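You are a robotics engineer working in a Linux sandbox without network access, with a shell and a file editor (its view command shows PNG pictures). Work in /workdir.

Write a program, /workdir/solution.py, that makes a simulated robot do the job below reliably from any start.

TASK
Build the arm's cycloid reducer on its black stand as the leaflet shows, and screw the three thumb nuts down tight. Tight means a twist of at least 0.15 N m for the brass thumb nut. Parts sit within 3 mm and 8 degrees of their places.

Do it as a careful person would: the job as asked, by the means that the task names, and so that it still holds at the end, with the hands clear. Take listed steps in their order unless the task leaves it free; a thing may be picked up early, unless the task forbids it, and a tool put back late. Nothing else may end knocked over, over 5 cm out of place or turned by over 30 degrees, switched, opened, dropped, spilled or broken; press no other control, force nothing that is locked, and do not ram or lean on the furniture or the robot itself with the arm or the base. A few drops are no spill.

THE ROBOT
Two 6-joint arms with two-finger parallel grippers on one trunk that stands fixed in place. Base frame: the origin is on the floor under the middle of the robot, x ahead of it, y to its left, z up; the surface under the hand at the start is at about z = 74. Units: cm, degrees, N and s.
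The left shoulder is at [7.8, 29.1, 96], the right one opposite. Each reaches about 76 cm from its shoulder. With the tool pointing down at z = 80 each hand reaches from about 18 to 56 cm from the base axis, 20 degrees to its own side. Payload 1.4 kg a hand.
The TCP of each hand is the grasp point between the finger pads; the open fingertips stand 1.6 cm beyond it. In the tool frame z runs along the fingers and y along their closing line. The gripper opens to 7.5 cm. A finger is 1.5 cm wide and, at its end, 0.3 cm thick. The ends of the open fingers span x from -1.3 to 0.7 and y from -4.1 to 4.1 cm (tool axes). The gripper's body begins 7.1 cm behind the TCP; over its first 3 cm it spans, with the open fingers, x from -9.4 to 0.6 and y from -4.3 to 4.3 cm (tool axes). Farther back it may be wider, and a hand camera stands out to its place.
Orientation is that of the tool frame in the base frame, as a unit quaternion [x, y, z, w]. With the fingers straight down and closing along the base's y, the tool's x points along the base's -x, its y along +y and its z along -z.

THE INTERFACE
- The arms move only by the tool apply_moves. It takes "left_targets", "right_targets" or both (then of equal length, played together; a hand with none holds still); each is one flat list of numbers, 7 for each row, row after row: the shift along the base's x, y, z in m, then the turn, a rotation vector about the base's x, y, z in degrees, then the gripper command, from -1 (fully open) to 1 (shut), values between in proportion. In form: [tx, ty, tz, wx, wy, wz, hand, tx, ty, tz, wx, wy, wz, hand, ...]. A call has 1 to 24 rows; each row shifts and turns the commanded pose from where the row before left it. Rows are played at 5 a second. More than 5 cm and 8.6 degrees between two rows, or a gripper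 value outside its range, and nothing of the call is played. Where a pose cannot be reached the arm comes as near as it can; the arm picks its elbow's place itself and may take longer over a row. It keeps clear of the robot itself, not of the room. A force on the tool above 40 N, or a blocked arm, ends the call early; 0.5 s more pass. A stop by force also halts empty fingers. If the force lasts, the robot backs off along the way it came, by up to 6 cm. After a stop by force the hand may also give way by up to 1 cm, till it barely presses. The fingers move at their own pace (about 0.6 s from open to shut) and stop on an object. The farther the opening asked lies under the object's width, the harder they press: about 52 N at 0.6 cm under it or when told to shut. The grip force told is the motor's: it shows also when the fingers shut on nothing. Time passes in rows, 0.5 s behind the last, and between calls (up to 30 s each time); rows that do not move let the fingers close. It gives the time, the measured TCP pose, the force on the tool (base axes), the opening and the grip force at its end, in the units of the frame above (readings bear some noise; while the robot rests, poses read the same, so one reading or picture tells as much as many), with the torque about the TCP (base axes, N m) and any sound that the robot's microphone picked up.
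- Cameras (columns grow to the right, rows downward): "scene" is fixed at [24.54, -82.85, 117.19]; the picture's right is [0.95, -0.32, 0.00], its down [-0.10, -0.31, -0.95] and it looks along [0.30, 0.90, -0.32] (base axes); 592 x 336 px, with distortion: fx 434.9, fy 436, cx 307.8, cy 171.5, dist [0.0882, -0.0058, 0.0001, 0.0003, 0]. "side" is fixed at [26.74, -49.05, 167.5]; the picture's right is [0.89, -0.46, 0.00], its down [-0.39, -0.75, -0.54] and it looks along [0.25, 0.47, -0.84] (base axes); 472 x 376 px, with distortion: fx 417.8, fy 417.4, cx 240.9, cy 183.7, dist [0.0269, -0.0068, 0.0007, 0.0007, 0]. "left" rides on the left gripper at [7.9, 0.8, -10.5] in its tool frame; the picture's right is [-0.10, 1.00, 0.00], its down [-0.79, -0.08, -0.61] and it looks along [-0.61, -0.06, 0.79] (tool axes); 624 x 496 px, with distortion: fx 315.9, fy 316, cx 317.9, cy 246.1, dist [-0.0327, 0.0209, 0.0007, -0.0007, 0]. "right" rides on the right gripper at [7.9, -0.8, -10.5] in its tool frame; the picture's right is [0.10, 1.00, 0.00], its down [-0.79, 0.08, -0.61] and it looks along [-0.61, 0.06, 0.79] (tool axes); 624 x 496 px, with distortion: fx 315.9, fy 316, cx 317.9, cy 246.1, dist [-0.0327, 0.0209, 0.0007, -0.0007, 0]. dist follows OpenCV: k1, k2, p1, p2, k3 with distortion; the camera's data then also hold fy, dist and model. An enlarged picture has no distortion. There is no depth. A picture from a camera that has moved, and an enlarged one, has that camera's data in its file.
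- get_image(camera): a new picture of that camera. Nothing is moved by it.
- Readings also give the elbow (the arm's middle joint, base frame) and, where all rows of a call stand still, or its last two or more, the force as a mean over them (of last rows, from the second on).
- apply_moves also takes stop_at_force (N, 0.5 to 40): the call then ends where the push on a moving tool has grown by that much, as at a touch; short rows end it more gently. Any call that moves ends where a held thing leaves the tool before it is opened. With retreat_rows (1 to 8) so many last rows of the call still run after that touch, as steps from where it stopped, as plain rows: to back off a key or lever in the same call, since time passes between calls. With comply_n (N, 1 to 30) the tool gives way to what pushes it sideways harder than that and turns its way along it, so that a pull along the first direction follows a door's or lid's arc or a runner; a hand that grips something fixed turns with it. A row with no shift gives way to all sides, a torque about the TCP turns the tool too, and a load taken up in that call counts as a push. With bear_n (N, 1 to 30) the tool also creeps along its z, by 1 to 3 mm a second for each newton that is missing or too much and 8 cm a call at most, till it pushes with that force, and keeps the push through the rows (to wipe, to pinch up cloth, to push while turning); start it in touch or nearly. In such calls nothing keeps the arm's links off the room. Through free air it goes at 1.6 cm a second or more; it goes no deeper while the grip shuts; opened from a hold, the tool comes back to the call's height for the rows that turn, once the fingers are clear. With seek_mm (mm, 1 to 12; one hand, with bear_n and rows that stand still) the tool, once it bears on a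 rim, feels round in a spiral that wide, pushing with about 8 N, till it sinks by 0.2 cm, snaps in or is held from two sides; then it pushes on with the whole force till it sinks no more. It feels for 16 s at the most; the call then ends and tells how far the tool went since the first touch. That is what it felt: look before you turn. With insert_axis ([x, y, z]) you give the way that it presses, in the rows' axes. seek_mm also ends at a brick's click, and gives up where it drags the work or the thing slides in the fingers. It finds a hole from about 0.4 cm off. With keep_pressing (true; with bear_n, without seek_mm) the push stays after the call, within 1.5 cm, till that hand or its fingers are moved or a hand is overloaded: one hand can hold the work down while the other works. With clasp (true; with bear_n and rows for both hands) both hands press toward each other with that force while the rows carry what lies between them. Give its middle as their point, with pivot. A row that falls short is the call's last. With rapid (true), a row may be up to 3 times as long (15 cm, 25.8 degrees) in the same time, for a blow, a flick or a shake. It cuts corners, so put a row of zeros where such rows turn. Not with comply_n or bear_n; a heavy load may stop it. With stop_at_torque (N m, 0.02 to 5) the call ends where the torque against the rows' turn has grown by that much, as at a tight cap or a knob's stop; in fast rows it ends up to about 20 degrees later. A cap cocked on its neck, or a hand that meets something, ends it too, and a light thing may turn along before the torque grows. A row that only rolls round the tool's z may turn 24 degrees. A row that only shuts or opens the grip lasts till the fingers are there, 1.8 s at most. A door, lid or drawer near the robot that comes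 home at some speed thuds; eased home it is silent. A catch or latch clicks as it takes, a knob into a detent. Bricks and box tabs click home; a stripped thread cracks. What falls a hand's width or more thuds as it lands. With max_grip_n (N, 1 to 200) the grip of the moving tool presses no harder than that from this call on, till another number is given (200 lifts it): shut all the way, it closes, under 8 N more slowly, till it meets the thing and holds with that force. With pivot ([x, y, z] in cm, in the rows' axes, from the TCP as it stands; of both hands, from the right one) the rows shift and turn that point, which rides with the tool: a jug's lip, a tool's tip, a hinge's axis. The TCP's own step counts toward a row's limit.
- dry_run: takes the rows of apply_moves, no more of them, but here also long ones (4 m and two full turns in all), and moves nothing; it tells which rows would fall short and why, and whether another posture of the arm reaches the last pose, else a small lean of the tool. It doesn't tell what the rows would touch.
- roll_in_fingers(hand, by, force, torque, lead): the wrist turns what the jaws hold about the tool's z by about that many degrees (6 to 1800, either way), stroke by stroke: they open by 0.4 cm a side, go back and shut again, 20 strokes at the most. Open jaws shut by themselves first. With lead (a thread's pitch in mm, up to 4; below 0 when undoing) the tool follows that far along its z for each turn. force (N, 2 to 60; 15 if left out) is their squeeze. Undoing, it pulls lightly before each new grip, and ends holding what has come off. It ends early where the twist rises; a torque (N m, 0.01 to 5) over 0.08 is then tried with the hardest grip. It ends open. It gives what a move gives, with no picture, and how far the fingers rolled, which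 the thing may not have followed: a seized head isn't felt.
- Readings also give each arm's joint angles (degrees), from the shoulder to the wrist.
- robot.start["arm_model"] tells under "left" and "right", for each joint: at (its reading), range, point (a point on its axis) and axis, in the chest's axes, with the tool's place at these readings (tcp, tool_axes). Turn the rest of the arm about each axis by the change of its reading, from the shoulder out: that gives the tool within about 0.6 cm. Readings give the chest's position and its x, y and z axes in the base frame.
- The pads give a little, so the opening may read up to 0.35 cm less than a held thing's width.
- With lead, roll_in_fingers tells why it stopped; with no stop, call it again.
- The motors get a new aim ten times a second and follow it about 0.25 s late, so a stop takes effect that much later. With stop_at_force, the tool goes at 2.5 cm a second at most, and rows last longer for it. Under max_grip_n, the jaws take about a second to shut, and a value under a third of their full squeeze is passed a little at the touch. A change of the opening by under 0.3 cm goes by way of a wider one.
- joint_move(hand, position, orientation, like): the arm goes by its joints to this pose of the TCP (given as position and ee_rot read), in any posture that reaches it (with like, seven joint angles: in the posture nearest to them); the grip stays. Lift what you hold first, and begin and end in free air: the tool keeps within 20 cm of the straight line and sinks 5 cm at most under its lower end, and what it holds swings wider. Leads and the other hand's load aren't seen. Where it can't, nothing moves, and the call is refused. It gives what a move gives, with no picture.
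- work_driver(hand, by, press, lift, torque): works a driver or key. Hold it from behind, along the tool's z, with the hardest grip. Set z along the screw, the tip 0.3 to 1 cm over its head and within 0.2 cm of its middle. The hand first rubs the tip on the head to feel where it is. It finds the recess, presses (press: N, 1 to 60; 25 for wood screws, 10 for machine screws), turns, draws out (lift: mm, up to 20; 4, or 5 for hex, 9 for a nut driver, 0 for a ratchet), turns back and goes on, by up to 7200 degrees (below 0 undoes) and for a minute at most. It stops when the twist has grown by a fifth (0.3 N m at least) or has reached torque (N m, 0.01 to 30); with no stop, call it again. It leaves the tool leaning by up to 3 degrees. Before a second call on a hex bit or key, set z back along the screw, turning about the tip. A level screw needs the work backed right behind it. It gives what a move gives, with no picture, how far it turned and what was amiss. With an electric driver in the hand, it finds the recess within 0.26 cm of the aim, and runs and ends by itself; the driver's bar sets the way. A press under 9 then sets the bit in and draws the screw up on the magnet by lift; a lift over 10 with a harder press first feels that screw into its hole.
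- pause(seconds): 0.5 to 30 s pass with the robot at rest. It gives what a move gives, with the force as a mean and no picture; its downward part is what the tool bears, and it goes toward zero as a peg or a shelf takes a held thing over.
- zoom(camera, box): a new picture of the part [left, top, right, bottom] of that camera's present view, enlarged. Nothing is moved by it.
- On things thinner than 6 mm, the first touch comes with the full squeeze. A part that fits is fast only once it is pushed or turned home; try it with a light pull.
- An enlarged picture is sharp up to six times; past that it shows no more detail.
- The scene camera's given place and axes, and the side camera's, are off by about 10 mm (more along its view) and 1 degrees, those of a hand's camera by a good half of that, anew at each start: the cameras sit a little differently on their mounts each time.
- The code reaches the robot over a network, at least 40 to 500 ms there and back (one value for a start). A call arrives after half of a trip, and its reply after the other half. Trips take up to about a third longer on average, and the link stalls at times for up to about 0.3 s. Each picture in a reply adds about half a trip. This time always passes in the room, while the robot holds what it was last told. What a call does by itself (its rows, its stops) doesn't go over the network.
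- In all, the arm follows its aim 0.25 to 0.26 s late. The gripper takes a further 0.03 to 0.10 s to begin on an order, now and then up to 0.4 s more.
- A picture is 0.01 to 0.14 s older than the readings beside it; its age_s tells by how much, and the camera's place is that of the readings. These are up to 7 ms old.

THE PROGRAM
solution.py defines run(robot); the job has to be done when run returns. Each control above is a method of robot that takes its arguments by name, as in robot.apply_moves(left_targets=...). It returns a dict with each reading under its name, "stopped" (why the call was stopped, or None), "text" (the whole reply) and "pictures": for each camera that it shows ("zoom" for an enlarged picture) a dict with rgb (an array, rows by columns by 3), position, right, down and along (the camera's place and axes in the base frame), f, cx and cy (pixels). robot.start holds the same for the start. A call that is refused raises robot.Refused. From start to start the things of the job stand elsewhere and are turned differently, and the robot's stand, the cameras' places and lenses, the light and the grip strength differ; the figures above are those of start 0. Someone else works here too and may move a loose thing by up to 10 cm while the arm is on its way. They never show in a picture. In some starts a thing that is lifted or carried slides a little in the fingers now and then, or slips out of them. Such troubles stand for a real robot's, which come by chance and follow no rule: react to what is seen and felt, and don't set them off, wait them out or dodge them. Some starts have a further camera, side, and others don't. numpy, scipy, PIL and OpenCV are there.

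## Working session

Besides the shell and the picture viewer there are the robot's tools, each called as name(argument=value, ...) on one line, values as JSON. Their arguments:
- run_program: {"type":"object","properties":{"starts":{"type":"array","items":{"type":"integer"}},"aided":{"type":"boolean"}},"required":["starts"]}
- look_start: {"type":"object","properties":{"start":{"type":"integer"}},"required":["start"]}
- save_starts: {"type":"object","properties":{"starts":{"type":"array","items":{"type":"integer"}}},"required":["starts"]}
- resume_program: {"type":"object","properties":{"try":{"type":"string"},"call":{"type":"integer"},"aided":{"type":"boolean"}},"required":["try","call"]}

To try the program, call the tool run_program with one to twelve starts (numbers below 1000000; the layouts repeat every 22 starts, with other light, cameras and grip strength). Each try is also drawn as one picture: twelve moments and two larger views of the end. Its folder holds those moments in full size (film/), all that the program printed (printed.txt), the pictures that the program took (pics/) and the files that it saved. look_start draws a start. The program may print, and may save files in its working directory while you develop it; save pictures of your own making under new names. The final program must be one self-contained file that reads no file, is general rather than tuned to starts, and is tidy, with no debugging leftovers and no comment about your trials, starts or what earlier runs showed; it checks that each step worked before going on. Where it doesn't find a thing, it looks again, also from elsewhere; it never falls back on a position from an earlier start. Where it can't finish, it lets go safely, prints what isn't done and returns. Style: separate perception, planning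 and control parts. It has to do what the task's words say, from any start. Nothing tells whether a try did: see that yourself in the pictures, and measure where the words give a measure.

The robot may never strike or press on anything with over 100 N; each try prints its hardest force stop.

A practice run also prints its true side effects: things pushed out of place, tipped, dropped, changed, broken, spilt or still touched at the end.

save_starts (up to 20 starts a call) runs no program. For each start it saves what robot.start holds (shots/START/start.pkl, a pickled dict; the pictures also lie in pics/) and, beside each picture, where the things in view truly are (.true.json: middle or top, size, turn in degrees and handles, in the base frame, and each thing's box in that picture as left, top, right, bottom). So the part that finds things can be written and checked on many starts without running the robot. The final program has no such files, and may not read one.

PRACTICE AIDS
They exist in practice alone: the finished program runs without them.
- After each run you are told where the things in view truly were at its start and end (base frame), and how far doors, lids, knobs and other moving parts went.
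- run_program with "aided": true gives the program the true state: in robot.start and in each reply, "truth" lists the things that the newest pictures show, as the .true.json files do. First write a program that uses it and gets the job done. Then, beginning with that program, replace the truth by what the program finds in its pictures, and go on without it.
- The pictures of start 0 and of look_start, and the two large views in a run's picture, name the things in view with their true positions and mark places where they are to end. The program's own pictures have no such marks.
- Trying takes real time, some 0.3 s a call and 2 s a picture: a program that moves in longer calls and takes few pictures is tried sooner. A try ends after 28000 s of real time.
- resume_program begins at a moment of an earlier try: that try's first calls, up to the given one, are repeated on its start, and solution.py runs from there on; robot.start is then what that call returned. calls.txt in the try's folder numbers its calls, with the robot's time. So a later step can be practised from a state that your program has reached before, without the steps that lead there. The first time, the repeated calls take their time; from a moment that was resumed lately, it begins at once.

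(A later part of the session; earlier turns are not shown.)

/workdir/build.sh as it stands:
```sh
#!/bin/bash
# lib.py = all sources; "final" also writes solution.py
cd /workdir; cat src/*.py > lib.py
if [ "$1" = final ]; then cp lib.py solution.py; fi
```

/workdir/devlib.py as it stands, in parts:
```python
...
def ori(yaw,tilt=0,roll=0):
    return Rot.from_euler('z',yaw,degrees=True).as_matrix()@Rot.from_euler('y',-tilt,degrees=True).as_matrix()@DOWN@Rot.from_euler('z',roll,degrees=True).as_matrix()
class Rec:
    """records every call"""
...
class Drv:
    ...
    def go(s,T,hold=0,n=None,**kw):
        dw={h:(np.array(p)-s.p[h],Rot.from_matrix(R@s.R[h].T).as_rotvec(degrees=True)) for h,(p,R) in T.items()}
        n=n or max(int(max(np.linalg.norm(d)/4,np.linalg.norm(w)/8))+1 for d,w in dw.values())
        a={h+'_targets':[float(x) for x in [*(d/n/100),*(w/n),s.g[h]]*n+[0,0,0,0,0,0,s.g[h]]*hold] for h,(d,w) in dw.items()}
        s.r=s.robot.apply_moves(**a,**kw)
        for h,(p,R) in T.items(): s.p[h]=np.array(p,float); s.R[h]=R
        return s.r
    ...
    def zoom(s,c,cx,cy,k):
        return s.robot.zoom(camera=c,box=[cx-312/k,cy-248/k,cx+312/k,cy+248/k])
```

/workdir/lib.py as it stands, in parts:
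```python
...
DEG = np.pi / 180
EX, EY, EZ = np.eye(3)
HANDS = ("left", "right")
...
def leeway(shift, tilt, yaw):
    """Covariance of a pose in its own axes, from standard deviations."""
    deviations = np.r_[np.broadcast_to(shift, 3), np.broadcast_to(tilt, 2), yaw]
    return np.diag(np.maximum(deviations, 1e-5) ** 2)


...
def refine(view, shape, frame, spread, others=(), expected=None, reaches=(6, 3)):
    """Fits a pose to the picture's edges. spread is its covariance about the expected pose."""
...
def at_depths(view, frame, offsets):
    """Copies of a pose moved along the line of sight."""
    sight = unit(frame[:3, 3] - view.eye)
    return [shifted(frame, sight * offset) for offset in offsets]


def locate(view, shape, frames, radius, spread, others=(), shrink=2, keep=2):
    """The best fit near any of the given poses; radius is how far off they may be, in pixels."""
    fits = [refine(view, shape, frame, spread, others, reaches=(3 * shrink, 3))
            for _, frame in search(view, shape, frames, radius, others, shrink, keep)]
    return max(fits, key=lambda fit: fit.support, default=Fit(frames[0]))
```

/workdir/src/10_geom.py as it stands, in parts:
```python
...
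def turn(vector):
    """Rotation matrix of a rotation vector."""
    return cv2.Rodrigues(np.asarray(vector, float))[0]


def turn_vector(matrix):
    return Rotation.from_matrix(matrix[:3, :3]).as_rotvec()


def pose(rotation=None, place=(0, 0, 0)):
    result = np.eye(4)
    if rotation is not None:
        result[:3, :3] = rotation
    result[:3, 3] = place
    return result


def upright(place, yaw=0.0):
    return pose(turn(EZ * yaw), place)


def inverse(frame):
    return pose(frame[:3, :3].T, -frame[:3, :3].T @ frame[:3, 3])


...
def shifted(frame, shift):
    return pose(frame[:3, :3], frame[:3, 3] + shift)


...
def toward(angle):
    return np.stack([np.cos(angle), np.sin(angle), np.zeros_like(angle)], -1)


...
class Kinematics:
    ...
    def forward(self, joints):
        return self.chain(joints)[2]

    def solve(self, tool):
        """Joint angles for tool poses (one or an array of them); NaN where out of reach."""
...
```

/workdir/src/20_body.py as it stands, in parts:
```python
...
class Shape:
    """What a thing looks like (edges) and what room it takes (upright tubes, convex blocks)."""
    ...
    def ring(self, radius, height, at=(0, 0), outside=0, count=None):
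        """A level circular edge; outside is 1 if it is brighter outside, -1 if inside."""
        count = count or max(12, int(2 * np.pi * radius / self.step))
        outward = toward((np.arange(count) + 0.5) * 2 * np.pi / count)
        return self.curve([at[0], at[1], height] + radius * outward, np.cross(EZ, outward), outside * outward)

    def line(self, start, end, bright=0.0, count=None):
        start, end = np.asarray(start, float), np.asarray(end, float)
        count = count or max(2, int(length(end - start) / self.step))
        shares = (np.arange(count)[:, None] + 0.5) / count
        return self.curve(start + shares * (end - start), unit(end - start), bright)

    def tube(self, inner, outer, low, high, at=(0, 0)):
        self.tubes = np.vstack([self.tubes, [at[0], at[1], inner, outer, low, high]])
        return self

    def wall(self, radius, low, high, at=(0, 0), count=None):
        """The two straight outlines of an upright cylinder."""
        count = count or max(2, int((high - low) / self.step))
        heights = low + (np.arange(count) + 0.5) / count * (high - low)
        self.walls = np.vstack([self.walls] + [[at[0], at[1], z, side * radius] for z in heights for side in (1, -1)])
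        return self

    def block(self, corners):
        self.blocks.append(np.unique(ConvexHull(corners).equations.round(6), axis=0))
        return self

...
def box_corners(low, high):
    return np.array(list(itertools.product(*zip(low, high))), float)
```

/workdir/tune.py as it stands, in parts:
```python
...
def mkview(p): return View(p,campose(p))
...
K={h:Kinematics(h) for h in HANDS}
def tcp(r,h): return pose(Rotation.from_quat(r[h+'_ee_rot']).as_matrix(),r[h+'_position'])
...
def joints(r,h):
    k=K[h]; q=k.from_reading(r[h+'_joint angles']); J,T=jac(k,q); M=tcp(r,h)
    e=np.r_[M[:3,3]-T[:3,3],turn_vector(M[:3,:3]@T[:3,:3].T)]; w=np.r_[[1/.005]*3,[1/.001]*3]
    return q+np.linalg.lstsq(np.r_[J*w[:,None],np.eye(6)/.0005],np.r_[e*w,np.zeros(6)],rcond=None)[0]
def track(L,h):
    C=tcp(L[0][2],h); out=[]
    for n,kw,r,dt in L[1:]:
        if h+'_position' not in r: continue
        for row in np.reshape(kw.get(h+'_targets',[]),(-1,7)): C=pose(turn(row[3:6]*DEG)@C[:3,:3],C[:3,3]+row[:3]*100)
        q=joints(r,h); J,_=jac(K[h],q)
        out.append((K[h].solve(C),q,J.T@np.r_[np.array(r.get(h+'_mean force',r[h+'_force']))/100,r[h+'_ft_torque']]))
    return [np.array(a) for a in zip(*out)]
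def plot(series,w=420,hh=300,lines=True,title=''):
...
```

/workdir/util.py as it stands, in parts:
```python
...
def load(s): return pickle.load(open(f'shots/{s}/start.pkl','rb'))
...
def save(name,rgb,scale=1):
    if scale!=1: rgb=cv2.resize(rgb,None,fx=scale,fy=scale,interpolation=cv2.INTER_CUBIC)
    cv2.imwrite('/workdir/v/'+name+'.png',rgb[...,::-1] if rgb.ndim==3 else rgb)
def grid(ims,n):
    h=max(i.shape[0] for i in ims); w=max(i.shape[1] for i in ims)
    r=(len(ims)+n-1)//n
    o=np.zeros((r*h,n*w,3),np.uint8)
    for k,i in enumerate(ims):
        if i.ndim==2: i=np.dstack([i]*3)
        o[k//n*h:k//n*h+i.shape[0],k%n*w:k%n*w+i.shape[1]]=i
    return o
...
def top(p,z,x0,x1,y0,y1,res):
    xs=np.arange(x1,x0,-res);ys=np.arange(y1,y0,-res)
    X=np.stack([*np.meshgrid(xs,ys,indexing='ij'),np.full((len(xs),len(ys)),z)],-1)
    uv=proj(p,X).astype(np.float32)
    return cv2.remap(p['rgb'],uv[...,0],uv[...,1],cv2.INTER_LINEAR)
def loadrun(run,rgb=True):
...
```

View /workdir/v/z0.png

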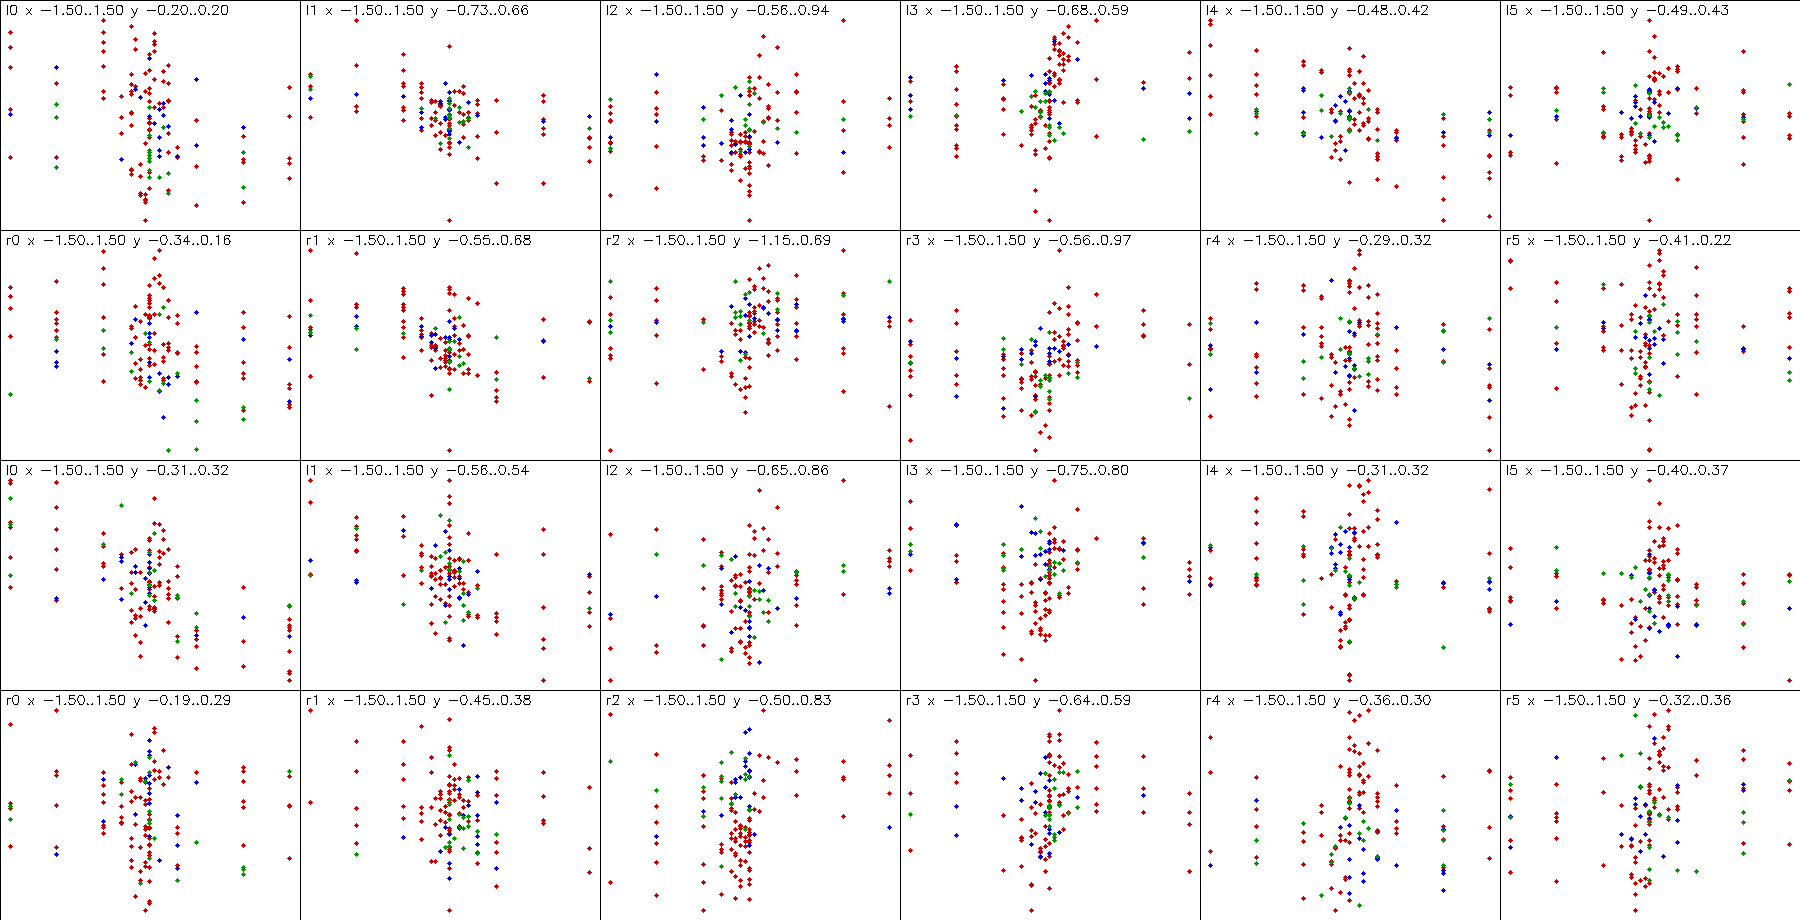

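```bash
cd /workdir; cat >> src/20_body.py <<'E'
PIN_CIRCLE, STUD_CIRCLE, PLATE_HEIGHT = 3.4, 6.2, 6.0
PINS = PIN_CIRCLE * toward(np.arange(8) * np.pi / 4)
STUDS = STUD_CIRCLE * toward(np.arange(3) * 2 * np.pi / 3)


def stand_shape():
    """Origin: the middle of the plate's top. The x axis points at the stud that faces an edge."""
    shape = Shape(0.15)
    for at in PINS:
        shape.ring(0.3, 1.066, at, -1, 14).ring(0.183, 1.21, at, 0, 10).ring(0.3, 0, at, 1, 10)
        shape.wall(0.3, 0.1, 0.9, at, 3).tube(0, 0.3, 0, 1.066, at).tube(0, 0.183, 0, 1.21, at)
    for at in STUDS:
        shape.wall(0.3, 2.7, 3.7, at, 6).ring(0.2, 4.01, at, 0, 10).ring(0.3, 2.72, at, 0, 12).tube(0, 0.3, 0, 3.89, at)
    shape.ring(0.255, 2.2, outside=-1, count=14).ring(0.155, 2.3, count=10).ring(0.4, 0.98, outside=-1, count=16)
    shape.tube(0, 0.255, 0, 2.2).tube(0, 0.155, 0, 2.3).tube(0, 0.4, 0, 0.98)
    for outward in toward(np.arange(4) * np.pi / 2):
        along = np.cross(EZ, outward)
        corner, middle = 6.6 * (outward + along), 7.786 * outward - 0.135 * EZ
        shape.ring(0.449, 0.016, corner, -1, 20).ring(0.197, 0.016, corner, 1, 12)
        shape.line(middle - 7 * along, middle + 7 * along, outward, 25)
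    return shape.block(box_corners([-7.7, -7.7, -0.8], [7.7, 7.7, -0.1]))


E
./build.sh; cat > t8.py <<'E'
from tune import *
S=stand_shape(); L=loadrun('008_start0'); out=[]; F=None
for n,kw,r,dt in L:
    if n!='zoom': last=r; continue
    v=mkview(r['pictures']['zoom'])
    if F is None:
        F=upright([48.9,6.3,80.2]); fr=[f for a in (-4,0,4) for b in (-4,0,4) for c in (-5,0,5) for f in at_depths(v,pose(turn(np.array([a,b,c])*DEG),F[:3,3]),(-1,0,1))]
        F=locate(v,S,fr,100,leeway(1,.1,.1),shrink=4,keep=3).frame
    f=refine(v,S,F,leeway(1,.1,.1),reaches=(12,6,3)); F=f.frame
    out.append((last,v.camera,f.frame,f.support))
pickle.dump(out,open('v/fit8.pkl','wb')); print(np.round([o[3] for o in out],2))
E
python3 t8.py; cat > t7.py <<'E'
from tune import *
ims=[]
for s in (0,1,2):
    O=pickle.load(open(f'runs/008_start{s}/steps.pkl','rb'))
    for h in HANDS:
        mode=np.array([o[0] for o in O]); k=K[h]
        e=np.array([turn(-EZ*o[2][h][0])@(k.forward(o[2][h])-k.forward(sum(o[1][h])))[:3,3] for o in O])
        for m in range(3): print(s,h,m,e[mode==m].mean(0).round(2),e[mode==m].std(0).round(3))
        ims.append(plot([(np.arange(len(e)),e[:,j]) for j in range(3)],w=600,title=h))
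O=pickle.load(open(f'runs/008_start0/steps.pkl','rb')); P=pickle.load(open('v/fit8.pkl','rb')); k=K['left']; S0=P[0][2]
true=[S0@inverse(f)@c@inverse(k.mount) for r,c,f,s in P]; cam=[c@inverse(k.mount) for r,c,f,s in P]; rd=[tcp(r,'left') for r,c,f,s in P]; want=[k.forward(sum(o[1]['left'])) for o in O]
R=turn(-EZ*O[0][2]['left'][0])
for nm,A,B in (('true-cam',true,cam),('cam-rd',cam,rd),('true-want',true,want)):
    e=np.array([R@(a-b)[:3,3] for a,b in zip(A,B)]); ims.append(plot([(np.arange(len(e)),e[:,j]) for j in range(3)],w=600,title=nm))
    print(nm,e[:90].std(0),e[90:110].std(0),e[110:].std(0),'joints',((k.solve(np.array(A))-k.solve(np.array(B)))/DEG)[:90].std(0))
save('z0',grid(ims,3))
E
python3 t7.py
```

```text
[0.78 0.79 0.78 0.8  0.79 0.79 0.76 0.79 0.77 0.81 0.79 0.78 0.8  0.78 0.81 0.79 0.79 0.79 0.8  0.79 0.78 0.79 0.78 0.79 0.81 0.8  0.8  0.79 0.78 0.79 0.79 0.8  0.8
 0.77 0.78 0.8  0.77 0.77 0.79 0.78 0.79 0.79 0.78 0.79 0.78 0.8  0.79 0.79 0.8  0.81 0.8  0.81 0.79 0.79 0.78 0.79 0.79 0.8  0.8  0.79 0.8  0.78 0.8  0.81 0.76 0.76
 0.79 0.78 0.79 0.79 0.79 0.77 0.8  0.78 0.8  0.8  0.77 0.76 0.77 0.78 0.74 0.79 0.79 0.79 0.8  0.79 0.8  0.78 0.76 0.75 0.74 0.74 0.74 0.75 0.76 0.75 0.76 0.77 0.75
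 0.75 0.75 0.79 0.78 0.8  0.76 0.77 0.79 0.8  0.78 0.8  0.75 0.76 0.75 0.76 0.76 0.77 0.76 0.8  0.79 0.79 0.78 0.75 0.79 0.79 0.81 0.8  0.8  0.78 0.78 0.78]
0 left 0 [-0.08 -0.   -0.05] [0.149 0.081 0.168]
0 left 1 [-0.14 -0.01 -0.09] [0.083 0.041 0.06 ]
0 left 2 [-0.1  -0.06 -0.09] [0.06  0.04  0.079]
0 right 0 [-0.03 -0.04 -0.08] [0.163 0.077 0.173]
0 right 1 [-0.08 -0.1  -0.13] [0.053 0.05  0.074]
0 right 2 [-0.06 -0.12 -0.11] [0.057 0.076 0.09 ]
1 left 0 [-0.01 -0.   -0.02] [0.143 0.118 0.177]
1 left 1 [-0.08 -0.01  0.01] [0.074 0.073 0.098]
1 left 2 [-0.08  0.01 -0.03] [0.063 0.09  0.091]
1 right 0 [-0.04  0.03 -0.02] [0.127 0.074 0.148]
1 right 1 [-0.13  0.01 -0.08] [0.057 0.072 0.046]
1 right 2 [-0.13 -0.02 -0.08] [0.056 0.064 0.056]
2 left 0 [-0.02  0.   -0.08] [0.156 0.08  0.173]
2 left 1 [-0.02  0.04 -0.06] [0.066 0.061 0.066]
2 left 2 [ 0.02  0.03 -0.04] [0.063 0.063 0.078]
2 right 0 [-0.   -0.03 -0.08] [0.154 0.085 0.192]
2 right 1 [ 0.1  -0.03 -0.12] [0.079 0.055 0.091]
2 right 2 [ 0.09 -0.04 -0.09] [0.059 0.068 0.109]
true-cam [0.028 0.116 0.042] [0.026 0.06  0.014] [0.018 0.068 0.014] joints [0.137 0.081 0.094 0.052 0.073 0.056]
cam-rd [0.03  0.027 0.031] [0.019 0.019 0.02 ] [0.015 0.029 0.014] joints [0.039 0.069 0.114 0.095 0.059 0.051]
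true-want [0.151 0.149 0.173] [0.089 0.069 0.058] [0.06  0.094 0.076] joints [0.175 0.22  0.29  0.262 0.204 0.149]
```

View /workdir/v/z0.png

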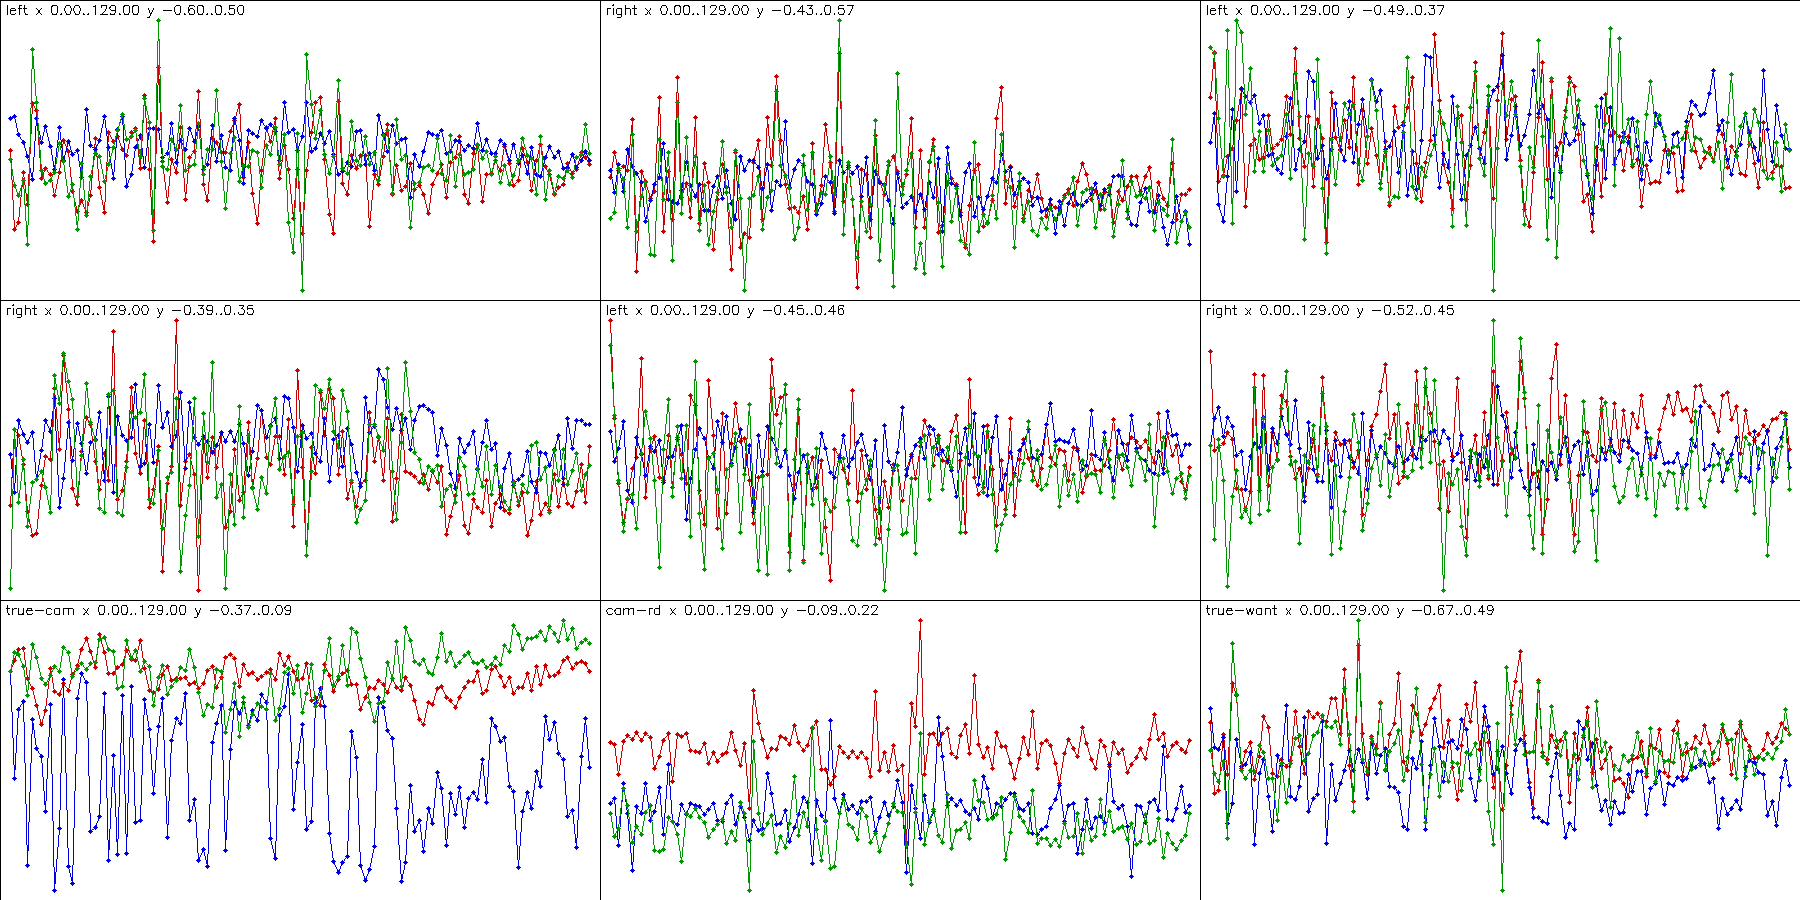

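```bash
cd /workdir; cat > solution.py <<'E'
import sys,os; sys.path.insert(0,'/workdir')
from tune import *
from devlib import *
W=np.array([.18,.75,.62,.5,.35,.4])*DEG
def run(robot):
    robot=Rec(robot); D=Drv(robot); s=int(os.getcwd().split('start')[-1]); rng=np.random.default_rng(s)
    z=87 if s%22==0 else 92
    D.go({'left':([47,8,z],ori(-28,22)),'right':([52,-25,92],ori(10,25))},hold=1)
    C={h:pose(D.R[h],D.p[h]) for h in HANDS}; r=D.r; c={h:joints(r,h) for h in HANDS}
    def play(P):
        a={}
        for h,path in P.items():
            rows=[]
            for q in path:
                T=K[h].forward(q); rows+=[*((T[:3,3]-C[h][:3,3])/100),*(turn_vector(T[:3,:3]@C[h][:3,:3].T)/DEG),-1]; C[h]=T
            a[h+'_targets']=[float(x) for x in rows]
        return robot.apply_moves(**a)
    def step(d,n=1):
        d=np.array(d)*DEG; r=play({h:[c[h]+d*(k+1)/n for k in range(n)] for h in HANDS})
        for h in HANDS: c[h]=c[h]+d
        if s%22==0: D.zoom('left',318,190,1.6)
        return r
    step([0]*6)
    for sg,n in ((1,14),(-1,24),(1,10)):
        for k in range(n): step(np.array([0,0,0,.1,.1,0])*sg)
    for sg,n in ((1,12),(-1,18),(1,6)):
        for k in range(n): step(np.array([0,.22,0,-.12,0,0])*sg,2)
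    for sg,n in ((1,12),(-1,18),(1,6)):
        for k in range(n): step(np.array([.1,.45,-.2,-.25,0,0.1])*sg,2)
E
```

```text
(no output)
```

run_program(starts=[0], aided=true)

```text
start 0: the program ran to its end; ended at 168 s after 243 calls; force stops 0; side effects: none; picture: runs/009_start0/film.png
truly, at the start (base frame, cm): eccentric cam middle [41.4, 19.0, 74.5], turned 7.0 degrees; small red bearing middle [26.5, -0.8, 74.5], turned 127.0 degrees; lobed disc middle [55.3, 38.6, 74.5], turned -25.0 degrees; bronze roller middle [33.9, 9.0, 74.9], turned 54.0 degrees; bronze roller middle [49.7, -18.8, 74.9], turned -14.0 degrees; bronze roller middle [49.5, -5.4, 74.9], turned -179.0 degrees; bronze roller middle [32.0, -17.4, 74.9], turned -54.0 degrees; bronze roller middle [53.7, -6.0, 74.9], turned -45.0 degrees; bronze roller middle [40.2, -20.6, 75.9], turned -166.0 degrees; bronze roller middle [36.8, 3.1, 74.9], turned 52.0 degrees; bronze roller middle [59.0, -1.7, 74.9], turned -89.0 degrees; output flange middle [35.5, 20.1, 76.1], turned 113.0 degrees; large black bearing middle [46.6, 27.7, 74.5], turned -23.0 degrees; reducer cover middle [72.4, 19.7, 75.0], turned 25.0 degrees; white spacer middle [51.5, -29.3, 74.9], turned -133.0 degrees; white spacer middle [58.6, -18.6, 74.9], turned 95.0 degrees
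truly, at the end (base frame, cm): eccentric cam middle [41.4, 19.0, 74.5], turned 7.0 degrees; small red bearing middle [26.5, -0.8, 74.5], turned 127.0 degrees; lobed disc middle [55.3, 38.6, 74.5], turned -25.0 degrees; bronze roller middle [33.9, 9.0, 74.9], turned 54.0 degrees; bronze roller middle [49.7, -18.8, 74.9], turned -14.0 degrees; bronze roller middle [49.5, -5.4, 74.9], turned -179.0 degrees; bronze roller middle [32.0, -17.4, 74.9], turned -54.0 degrees; bronze roller middle [53.7, -6.0, 74.9], turned -45.0 degrees; bronze roller middle [40.2, -20.6, 75.9], turned -166.0 degrees; bronze roller middle [36.8, 3.1, 74.9], turned 52.0 degrees; bronze roller middle [59.0, -1.7, 74.9], turned -89.0 degrees; output flange middle [35.5, 20.1, 76.1], turned 113.0 degrees; large black bearing middle [46.6, 27.7, 74.5], turned -23.0 degrees; reducer cover middle [72.4, 19.7, 75.0], turned 25.0 degrees; white spacer middle [51.5, -29.3, 74.9], turned -133.0 degrees; white spacer middle [58.6, -18.6, 74.9], turned 95.0 degrees
```

```bash
cd /workdir; sed -i 's/008_start0/009_start0/; s/print(np.round(\[o\[3\] for o in out\],2))/print(min(o[3] for o in out))/' t8.py; python3 t8.py; cat > t7.py <<'E'
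from tune import *
L=loadrun('009_start0',False); ims=[]
P=pickle.load(open('v/fit8.pkl','rb')); k=K['left']; S0=P[0][2]
true=k.solve(np.array([S0@inverse(f)@c@inverse(k.mount) for r,c,f,s in P])); cam=k.solve(np.array([c@inverse(k.mount) for r,c,f,s in P]))
for h in HANDS:
    c,q,t=[a[1:] for a in track(L,h)]; x=np.arange(len(c))
    for j in range(5): ims.append(plot([(x,(c-q)[:,j]/DEG)]+([(x,(c-cam)[:,j]/DEG),(x,(c-true)[:,j]/DEG)] if h=='left' else []),w=900,hh=250,title=h+str(j)))
save('z0',grid([ims[i+5*k] for i in range(5) for k in (0,1)],2))
E
python3 t7.py; head -c 900 runs/009_start0/calls.txt
```

```text
0.7568970709799973
1 2.7 s apply_moves
2 3.6 s apply_moves
3 3.8 s zoom
4 4.8 s apply_moves
5 5.0 s zoom
6 6.1 s apply_moves
7 6.3 s zoom
8 7.3 s apply_moves
9 7.6 s zoom
10 8.6 s apply_moves
11 8.8 s zoom
12 9.8 s apply_moves
13 10.1 s zoom
14 11.1 s apply_moves
15 11.3 s zoom
16 12.3 s apply_moves
17 12.5 s zoom
18 13.5 s apply_moves
19 13.7 s zoom
20 14.8 s apply_moves
21 15.0 s zoom
22 16.0 s apply_moves
23 16.2 s zoom
24 17.2 s apply_moves
25 17.5 s zoom
26 18.5 s apply_moves
27 18.8 s zoom
28 19.9 s apply_moves
29 20.1 s zoom
30 21.1 s apply_moves
31 21.3 s zoom
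32 22.4 s apply_moves
33 22.6 s zoom
34 23.6 s apply_moves
35 23.8 s zoom
36 24.8 s apply_moves
37 25.0 s zoom
38 26.0 s apply_moves
39 26.2 s zoom
40 27.2 s apply_moves
41 27.5 s zoom
42 28.5 s apply_moves
43 28.7 s zoom
44 29.7 s apply_moves
45 29.9 s zoom
46 31.0 s apply_moves
47 31.2 s zoom
48 32.3 s apply_moves
49 32.5 s zoom
50 33.5 s a
```

View /workdir/v/z0.png

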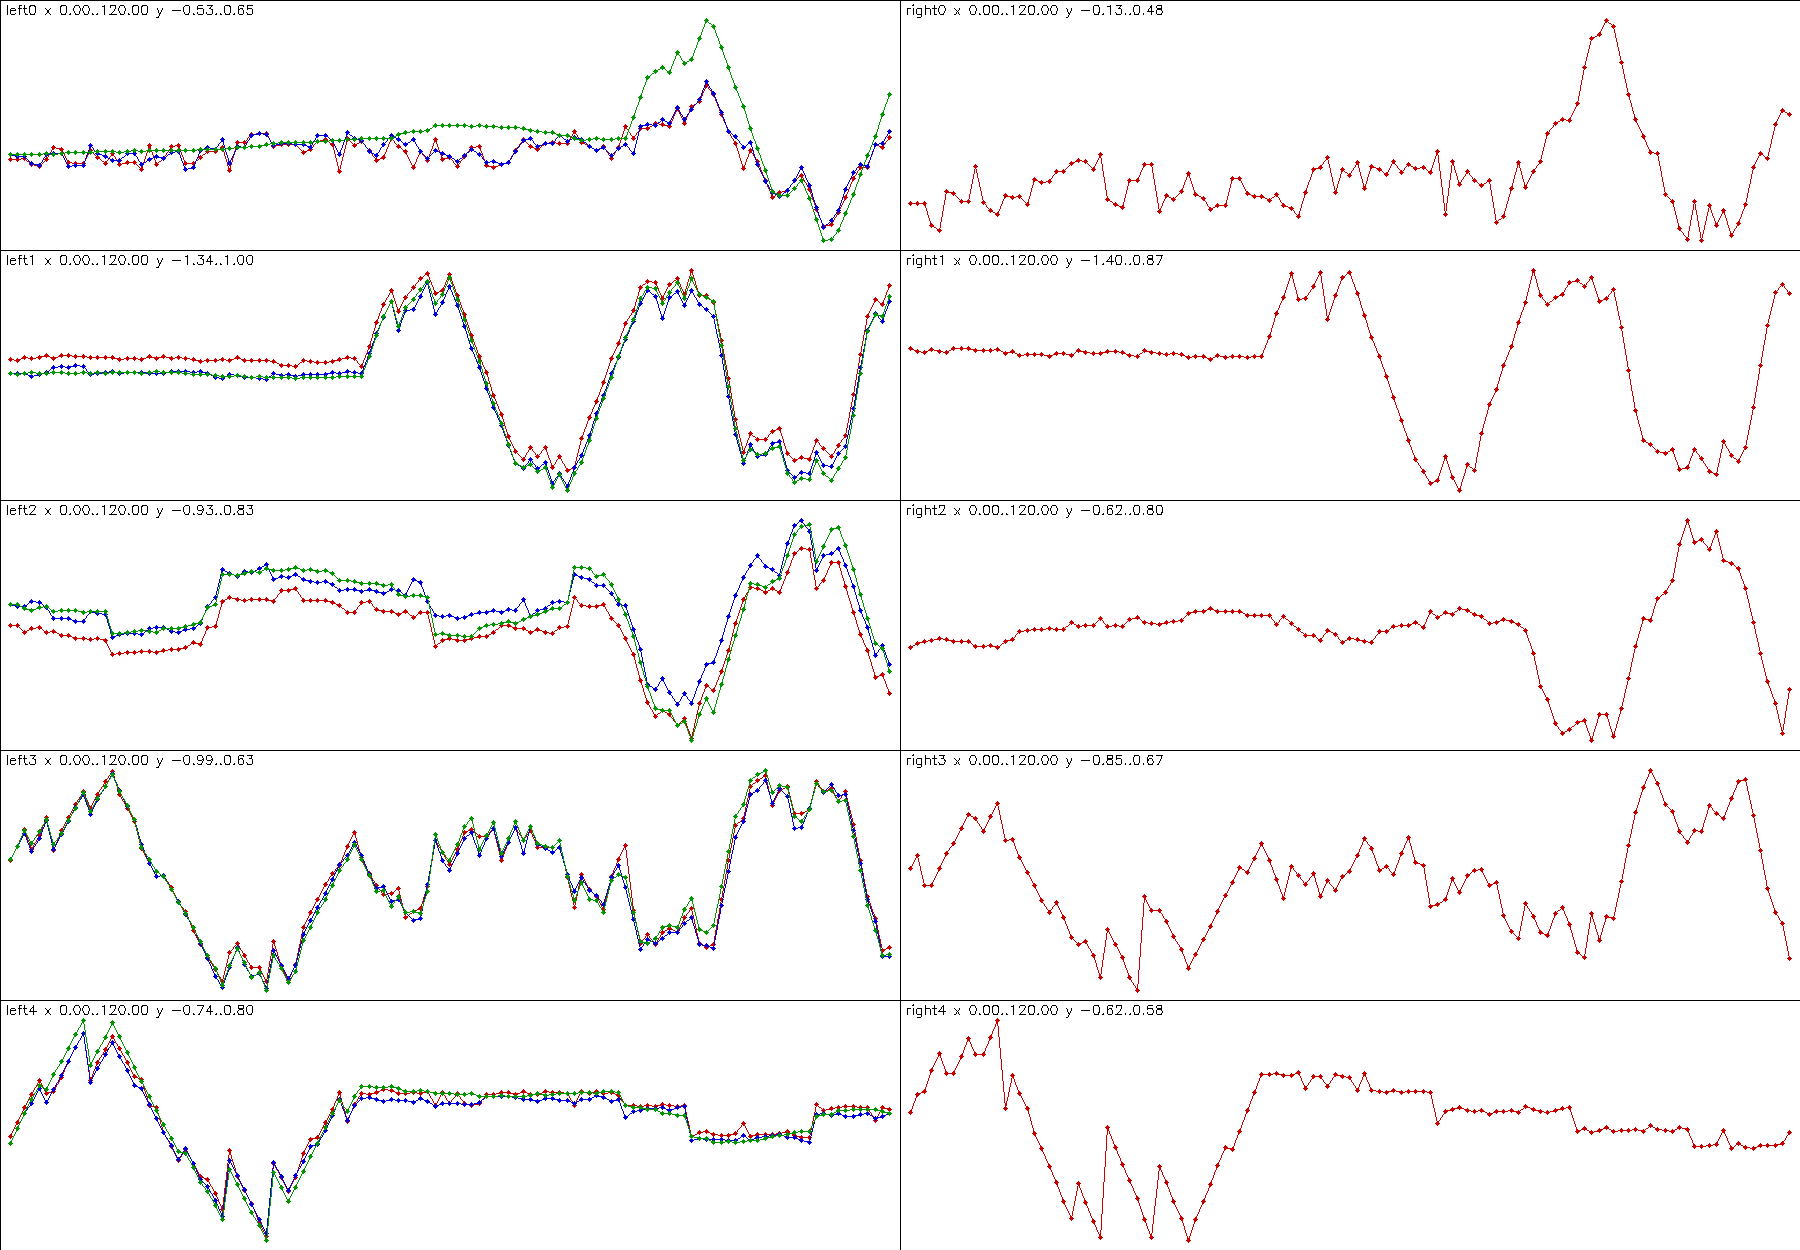

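```bash
cd /workdir; cat > solution.py <<'E'
import sys,os; sys.path.insert(0,'/workdir')
from tune import *
from devlib import *
W=np.array([.3,.9,.62,.55,.45,.45])*DEG
def run(robot):
    robot=Rec(robot); D=Drv(robot); s=int(os.getcwd().split('start')[-1]); rng=np.random.default_rng(s)
    D.go({'left':([47,8,87],ori(-28,22)),'right':([52,-25,92],ori(10,25))},hold=1)
    C={h:pose(D.R[h],D.p[h]) for h in HANDS}; r=D.r; T0=dict(C)
    def play(P):
        a={}
        for h,path in P.items():
            rows=[]
            for q in path:
                T=K[h].forward(q); d=((T[:3,3]-C[h][:3,3])/100).round(4); w=(turn_vector(T[:3,:3]@C[h][:3,:3].T)/DEG).round(2)
                rows+=[*d,*w,-1]; C[h]=pose(turn(w*DEG)@C[h][:3,:3],C[h][:3,3]+100*d)
            a[h+'_targets']=[float(x) for x in rows]
        return robot.apply_moves(**a)
    sg=np.array([1,1,-1,-1,1,1]); lat=np.array([1,0,0,0,1,1])
    for v in range(6):
      for i in range(20):
        P={}
        for h in HANDS:
            T=shifted(T0[h],rng.uniform(-.3,.3,3)); q=K[h].solve(T)
            if v==0: b=sg*(2*W+1*DEG); P[h]=[q-b,q-b,q,q]
            if v==1: b=sg*(2*W+1.5*DEG); P[h]=[q-b/2,q-b,q-b,q-b*2/3,q-b/3,q,q]
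            if v==2: P[h]=[K[h].solve(shifted(T,EZ*z))-lat*l*(2*W+1*DEG) for z,l in ((1.2,.5),(2.4,1),(2.4,1),(1.6,.5),(.8,0),(0,0),(0,0))]
            if v==3: P[h]=[q+sg*W*a for a in (-4,3.2,-2.5,2,-1.6,1.3,0)]
            if v==4: b=sg*(2*W+1*DEG); P[h]=[q-b,q-b,q-b/2,q,q-sg*W]
            if v==5: P[h]=[q+sg*[1,1,-1,-1,1,1]*W*a for a in (-3,2.6,-2.2,1.9,-1.6,1.3,0)]
        r=play(P); D.zoom('left',318,190,1.6)
    for i in range(8): r2=robot.apply_moves(right_targets=[0,.00004,0,0,0,.04,-1]*24,left_targets=[0,0,.0004,0,0,0.014,-1]*24)
    for h in HANDS: print(tcp(r2,h)[:3,3]-tcp(r,h)[:3,3],turn_vector(tcp(r2,h)@inverse(tcp(r,h)))/DEG)
E
```

```text
(no output)
```

run_program(starts=[0], aided=true)

```text
start 0: the program crashed; ended at 228 s after 202 calls; force stops 0; side effects: none; picture: runs/010_start0/film.png
truly, at the start (base frame, cm): eccentric cam middle [41.4, 19.0, 74.5], turned 7.0 degrees; small red bearing middle [26.5, -0.8, 74.5], turned 127.0 degrees; lobed disc middle [55.3, 38.6, 74.5], turned -25.0 degrees; bronze roller middle [33.9, 9.0, 74.9], turned 54.0 degrees; bronze roller middle [49.7, -18.8, 74.9], turned -14.0 degrees; bronze roller middle [49.5, -5.4, 74.9], turned -179.0 degrees; bronze roller middle [32.0, -17.4, 74.9], turned -54.0 degrees; bronze roller middle [53.7, -6.0, 74.9], turned -45.0 degrees; bronze roller middle [40.2, -20.6, 75.9], turned -166.0 degrees; bronze roller middle [36.8, 3.1, 74.9], turned 52.0 degrees; bronze roller middle [59.0, -1.7, 74.9], turned -89.0 degrees; output flange middle [35.5, 20.1, 76.1], turned 113.0 degrees; large black bearing middle [46.6, 27.7, 74.5], turned -23.0 degrees; reducer cover middle [72.4, 19.7, 75.0], turned 25.0 degrees; white spacer middle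 [51.5, -29.3, 74.9], turned -133.0 degrees; white spacer middle [58.6, -18.6, 74.9], turned 95.0 degrees
truly, at the end (base frame, cm): eccentric cam middle [41.4, 19.0, 74.5], turned 7.0 degrees; small red bearing middle [26.5, -0.8, 74.5], turned 127.0 degrees; lobed disc middle [55.3, 38.6, 74.5], turned -25.0 degrees; bronze roller middle [33.9, 9.0, 74.9], turned 54.0 degrees; bronze roller middle [49.7, -18.8, 74.9], turned -14.0 degrees; bronze roller middle [49.5, -5.4, 74.9], turned -179.0 degrees; bronze roller middle [32.0, -17.4, 74.9], turned -54.0 degrees; bronze roller middle [53.7, -6.0, 74.9], turned -45.0 degrees; bronze roller middle [40.2, -20.6, 75.9], turned -166.0 degrees; bronze roller middle [36.8, 3.1, 74.9], turned 52.0 degrees; bronze roller middle [59.0, -1.7, 74.9], turned -89.0 degrees; output flange middle [35.5, 20.1, 76.1], turned 113.0 degrees; large black bearing middle [46.6, 27.7, 74.5], turned -23.0 degrees; reducer cover middle [72.4, 19.7, 75.0], turned 25.0 degrees; white spacer middle [51.5, -29.3, 74.9], turned -133.0 degrees; white spacer middle [58.6, -18.6, 74.9], turned 95.0 degrees
Traceback (most recent call last):
  File "solution.py", line 30, in run
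    r=play(P); D.zoom('left',318,190,1.6)
  File "solution.py", line 17, in play
    return robot.apply_moves(**a)
           ~~~~~~~~~~~~~~~~~^^^^^
  File "/workdir/devlib.py", line 17, in g
    t=time.time(); r=f(**kw); s.n+=1; s._log(name,kw,r,time.time()-t); return r
                     ~^^^^^^
Refused: row 2 steps farther than a row can; nothing moved
```

```bash
cd /workdir; sed -i 's/009_start0/010_start0/' t8.py; python3 t8.py; cat > t7.py <<'E'
from tune import *
L=loadrun('010_start0',False); ims=[]
P=pickle.load(open('v/fit8.pkl','rb')); k=K['left']; S0=P[0][2]
true=k.solve(np.array([S0@inverse(f)@c@inverse(k.mount) for r,c,f,s in P]))
for h in HANDS:
    c,q,t=[a[1:121] for a in track(L,h)]; x=np.arange(len(c)); k=K[h]
    if h=='left': q=true
    e=np.array([turn(-EZ*a[0])@(k.forward(a)-k.forward(b))[:3,3] for a,b in zip(q,c)])
    for v in range(6): s=slice(20*v+1,20*v+20); print(h,v,e[s].mean(0).round(2),e[s].std(0),((q-c)[s]/DEG).mean(0).round(2),((q-c)[s]/DEG).std(0).round(2))
    ims.append(plot([(x,e[:,j]) for j in range(3)],w=900,hh=400,title=h))
save('z0',grid(ims,2))
E
python3 t7.py
```

```text
0.7769532088368638
left 0 [-0.38 -0.45  0.3 ] [0.096 0.08  0.071] [-0.35 -0.8   0.53  0.52 -0.46 -0.34] [0.1  0.24 0.46 0.31 0.09 0.1 ]
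left 1 [-0.37 -0.33  0.17] [0.103 0.047 0.074] [-0.19 -0.41  0.15  0.84 -0.52 -0.34] [0.06 0.16 0.31 0.22 0.1  0.14]
left 2 [ 0.25 -0.33  0.63] [0.087 0.058 0.204] [-0.18 -0.2  -1.05  0.82 -0.54 -0.33] [0.07 0.25 0.36 0.3  0.09 0.14]
left 3 [ 0.03  0.14 -0.15] [0.111 0.077 0.076] [ 0.11  0.35 -0.24  0.11  0.14  0.1 ] [0.09 0.22 0.35 0.25 0.07 0.1 ]
left 4 [-0.11 -0.18  0.07] [0.044 0.063 0.086] [-0.14 -0.11 -0.02  0.33 -0.22 -0.02] [0.1  0.09 0.16 0.21 0.11 0.1 ]
left 5 [nan nan nan] [nan nan nan] [nan nan nan nan nan nan] [nan nan nan nan nan nan]
right 0 [-0.32 -0.39  0.29] [0.142 0.084 0.123] [-0.32 -0.69  0.34  0.49 -0.39 -0.24] [0.12 0.26 0.42 0.25 0.1  0.14]
right 1 [-0.41 -0.36  0.18] [0.08  0.074 0.069] [-0.3  -0.66  0.5   0.56 -0.33 -0.3 ] [0.1  0.2  0.31 0.25 0.11 0.11]
right 2 [ 0.08 -0.33  0.35] [0.078 0.072 0.308] [-0.23 -0.09 -0.61  0.52 -0.4  -0.37] [0.11 0.36 0.24 0.23 0.11 0.11]
right 3 [ 0.02 -0.04 -0.07] [0.118 0.073 0.074] [-0.08  0.1   0.   -0.06  0.07  0.08] [0.09 0.25 0.36 0.21 0.08 0.09]
right 4 [-0.15 -0.23  0.06] [0.064 0.065 0.077] [-0.25 -0.25  0.2   0.19 -0.08 -0.1 ] [0.09 0.16 0.24 0.22 0.09 0.13]
right 5 [nan nan nan] [nan nan nan] [nan nan nan nan nan nan] [nan nan nan nan nan nan]/workdir/t7.py:9: RuntimeWarning: Mean of empty slice.
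  for v in range(6): s=slice(20*v+1,20*v+20); print(h,v,e[s].mean(0).round(2),e[s].std(0),((q-c)[s]/DEG).mean(0).round(2),((q-c)[s]/DEG).std(0).round(2))
numpy/_core/_methods.py:136: RuntimeWarning: invalid value encountered in divide
  ret = um.true_divide(
numpy/_core/_methods.py:222: RuntimeWarning: Degrees of freedom <= 0 for slice
  ret = _var(a, axis=axis, dtype=dtype, out=out, ddof=ddof,
numpy/_core/_methods.py:180: RuntimeWarning: invalid value encountered in divide
  arrmean = um.true_divide(arrmean, div, out=arrmean,
numpy/_core/_methods.py:211: RuntimeWarning: invalid value encountered in divide
  ret = um.true_divide(
```

```bash
cd /workdir; cat > t7.py <<'E'
from tune import *
L=loadrun('010_start0',False); ims=[]
for h in HANDS:
    c,q,t=[a[1:101] for a in track(L,h)]
    for j in range(6): ims.append(plot([(q[s,j]/DEG,((q-c)[s,j]-(q-c)[s,j].mean())/DEG) for s in [slice(20*v+1,20*v+20) for v in (0,1,3,4)]],w=300,hh=220,lines=False,title=h[0]+str(j)))
for h in HANDS:
    c,q,t=[a[1:101] for a in track(L,h)]
    c2,q2,t2=track(loadrun('009_start0',False),h)
    for j in range(6): ims.append(plot([((c-q)[:,j]/DEG,t[:,j]),((c2-q2)[:,j]/DEG,t2[:,j])],w=300,hh=220,lines=False,title=h[0]+str(j)))
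save('z0',grid(ims,6))
print([round(b[2]['time']-a[2]['time'],1) for a,b in zip(L[2:-2:2],L[4::2])])
E
python3 t7.py
```

```text
[1.8, 1.9, 1.8, 1.9, 2.0, 1.8, 1.8, 1.8, 1.9, 1.8, 1.8, 1.9, 1.8, 2.0, 1.8, 1.8, 1.8, 1.9, 1.8, 2.4, 2.4, 2.5, 2.4, 2.4, 2.5, 2.5, 2.4, 2.4, 2.5, 2.4, 2.4, 2.5, 2.4, 2.4, 2.5, 2.4, 2.5, 2.4, 2.4, 2.4, 2.5, 2.6, 2.4, 2.5, 2.4, 2.4, 2.4, 2.4, 2.4, 2.5, 2.4, 2.5, 2.4, 2.5, 2.4, 2.5, 2.4, 2.5, 2.4, 2.6, 2.4, 2.4, 2.5, 2.4, 2.4, 2.5, 2.4, 2.4, 2.5, 2.5, 2.5, 2.5, 2.4, 2.5, 2.4, 2.6, 2.4, 2.4, 2.5, 2.0, 2.0, 2.0, 2.1, 2.1, 2.0, 2.0, 2.1, 2.1, 2.1, 2.0, 2.1, 2.0, 2.1, 2.0, 2.1, 2.0, 2.0, 2.2, 2.2]
```

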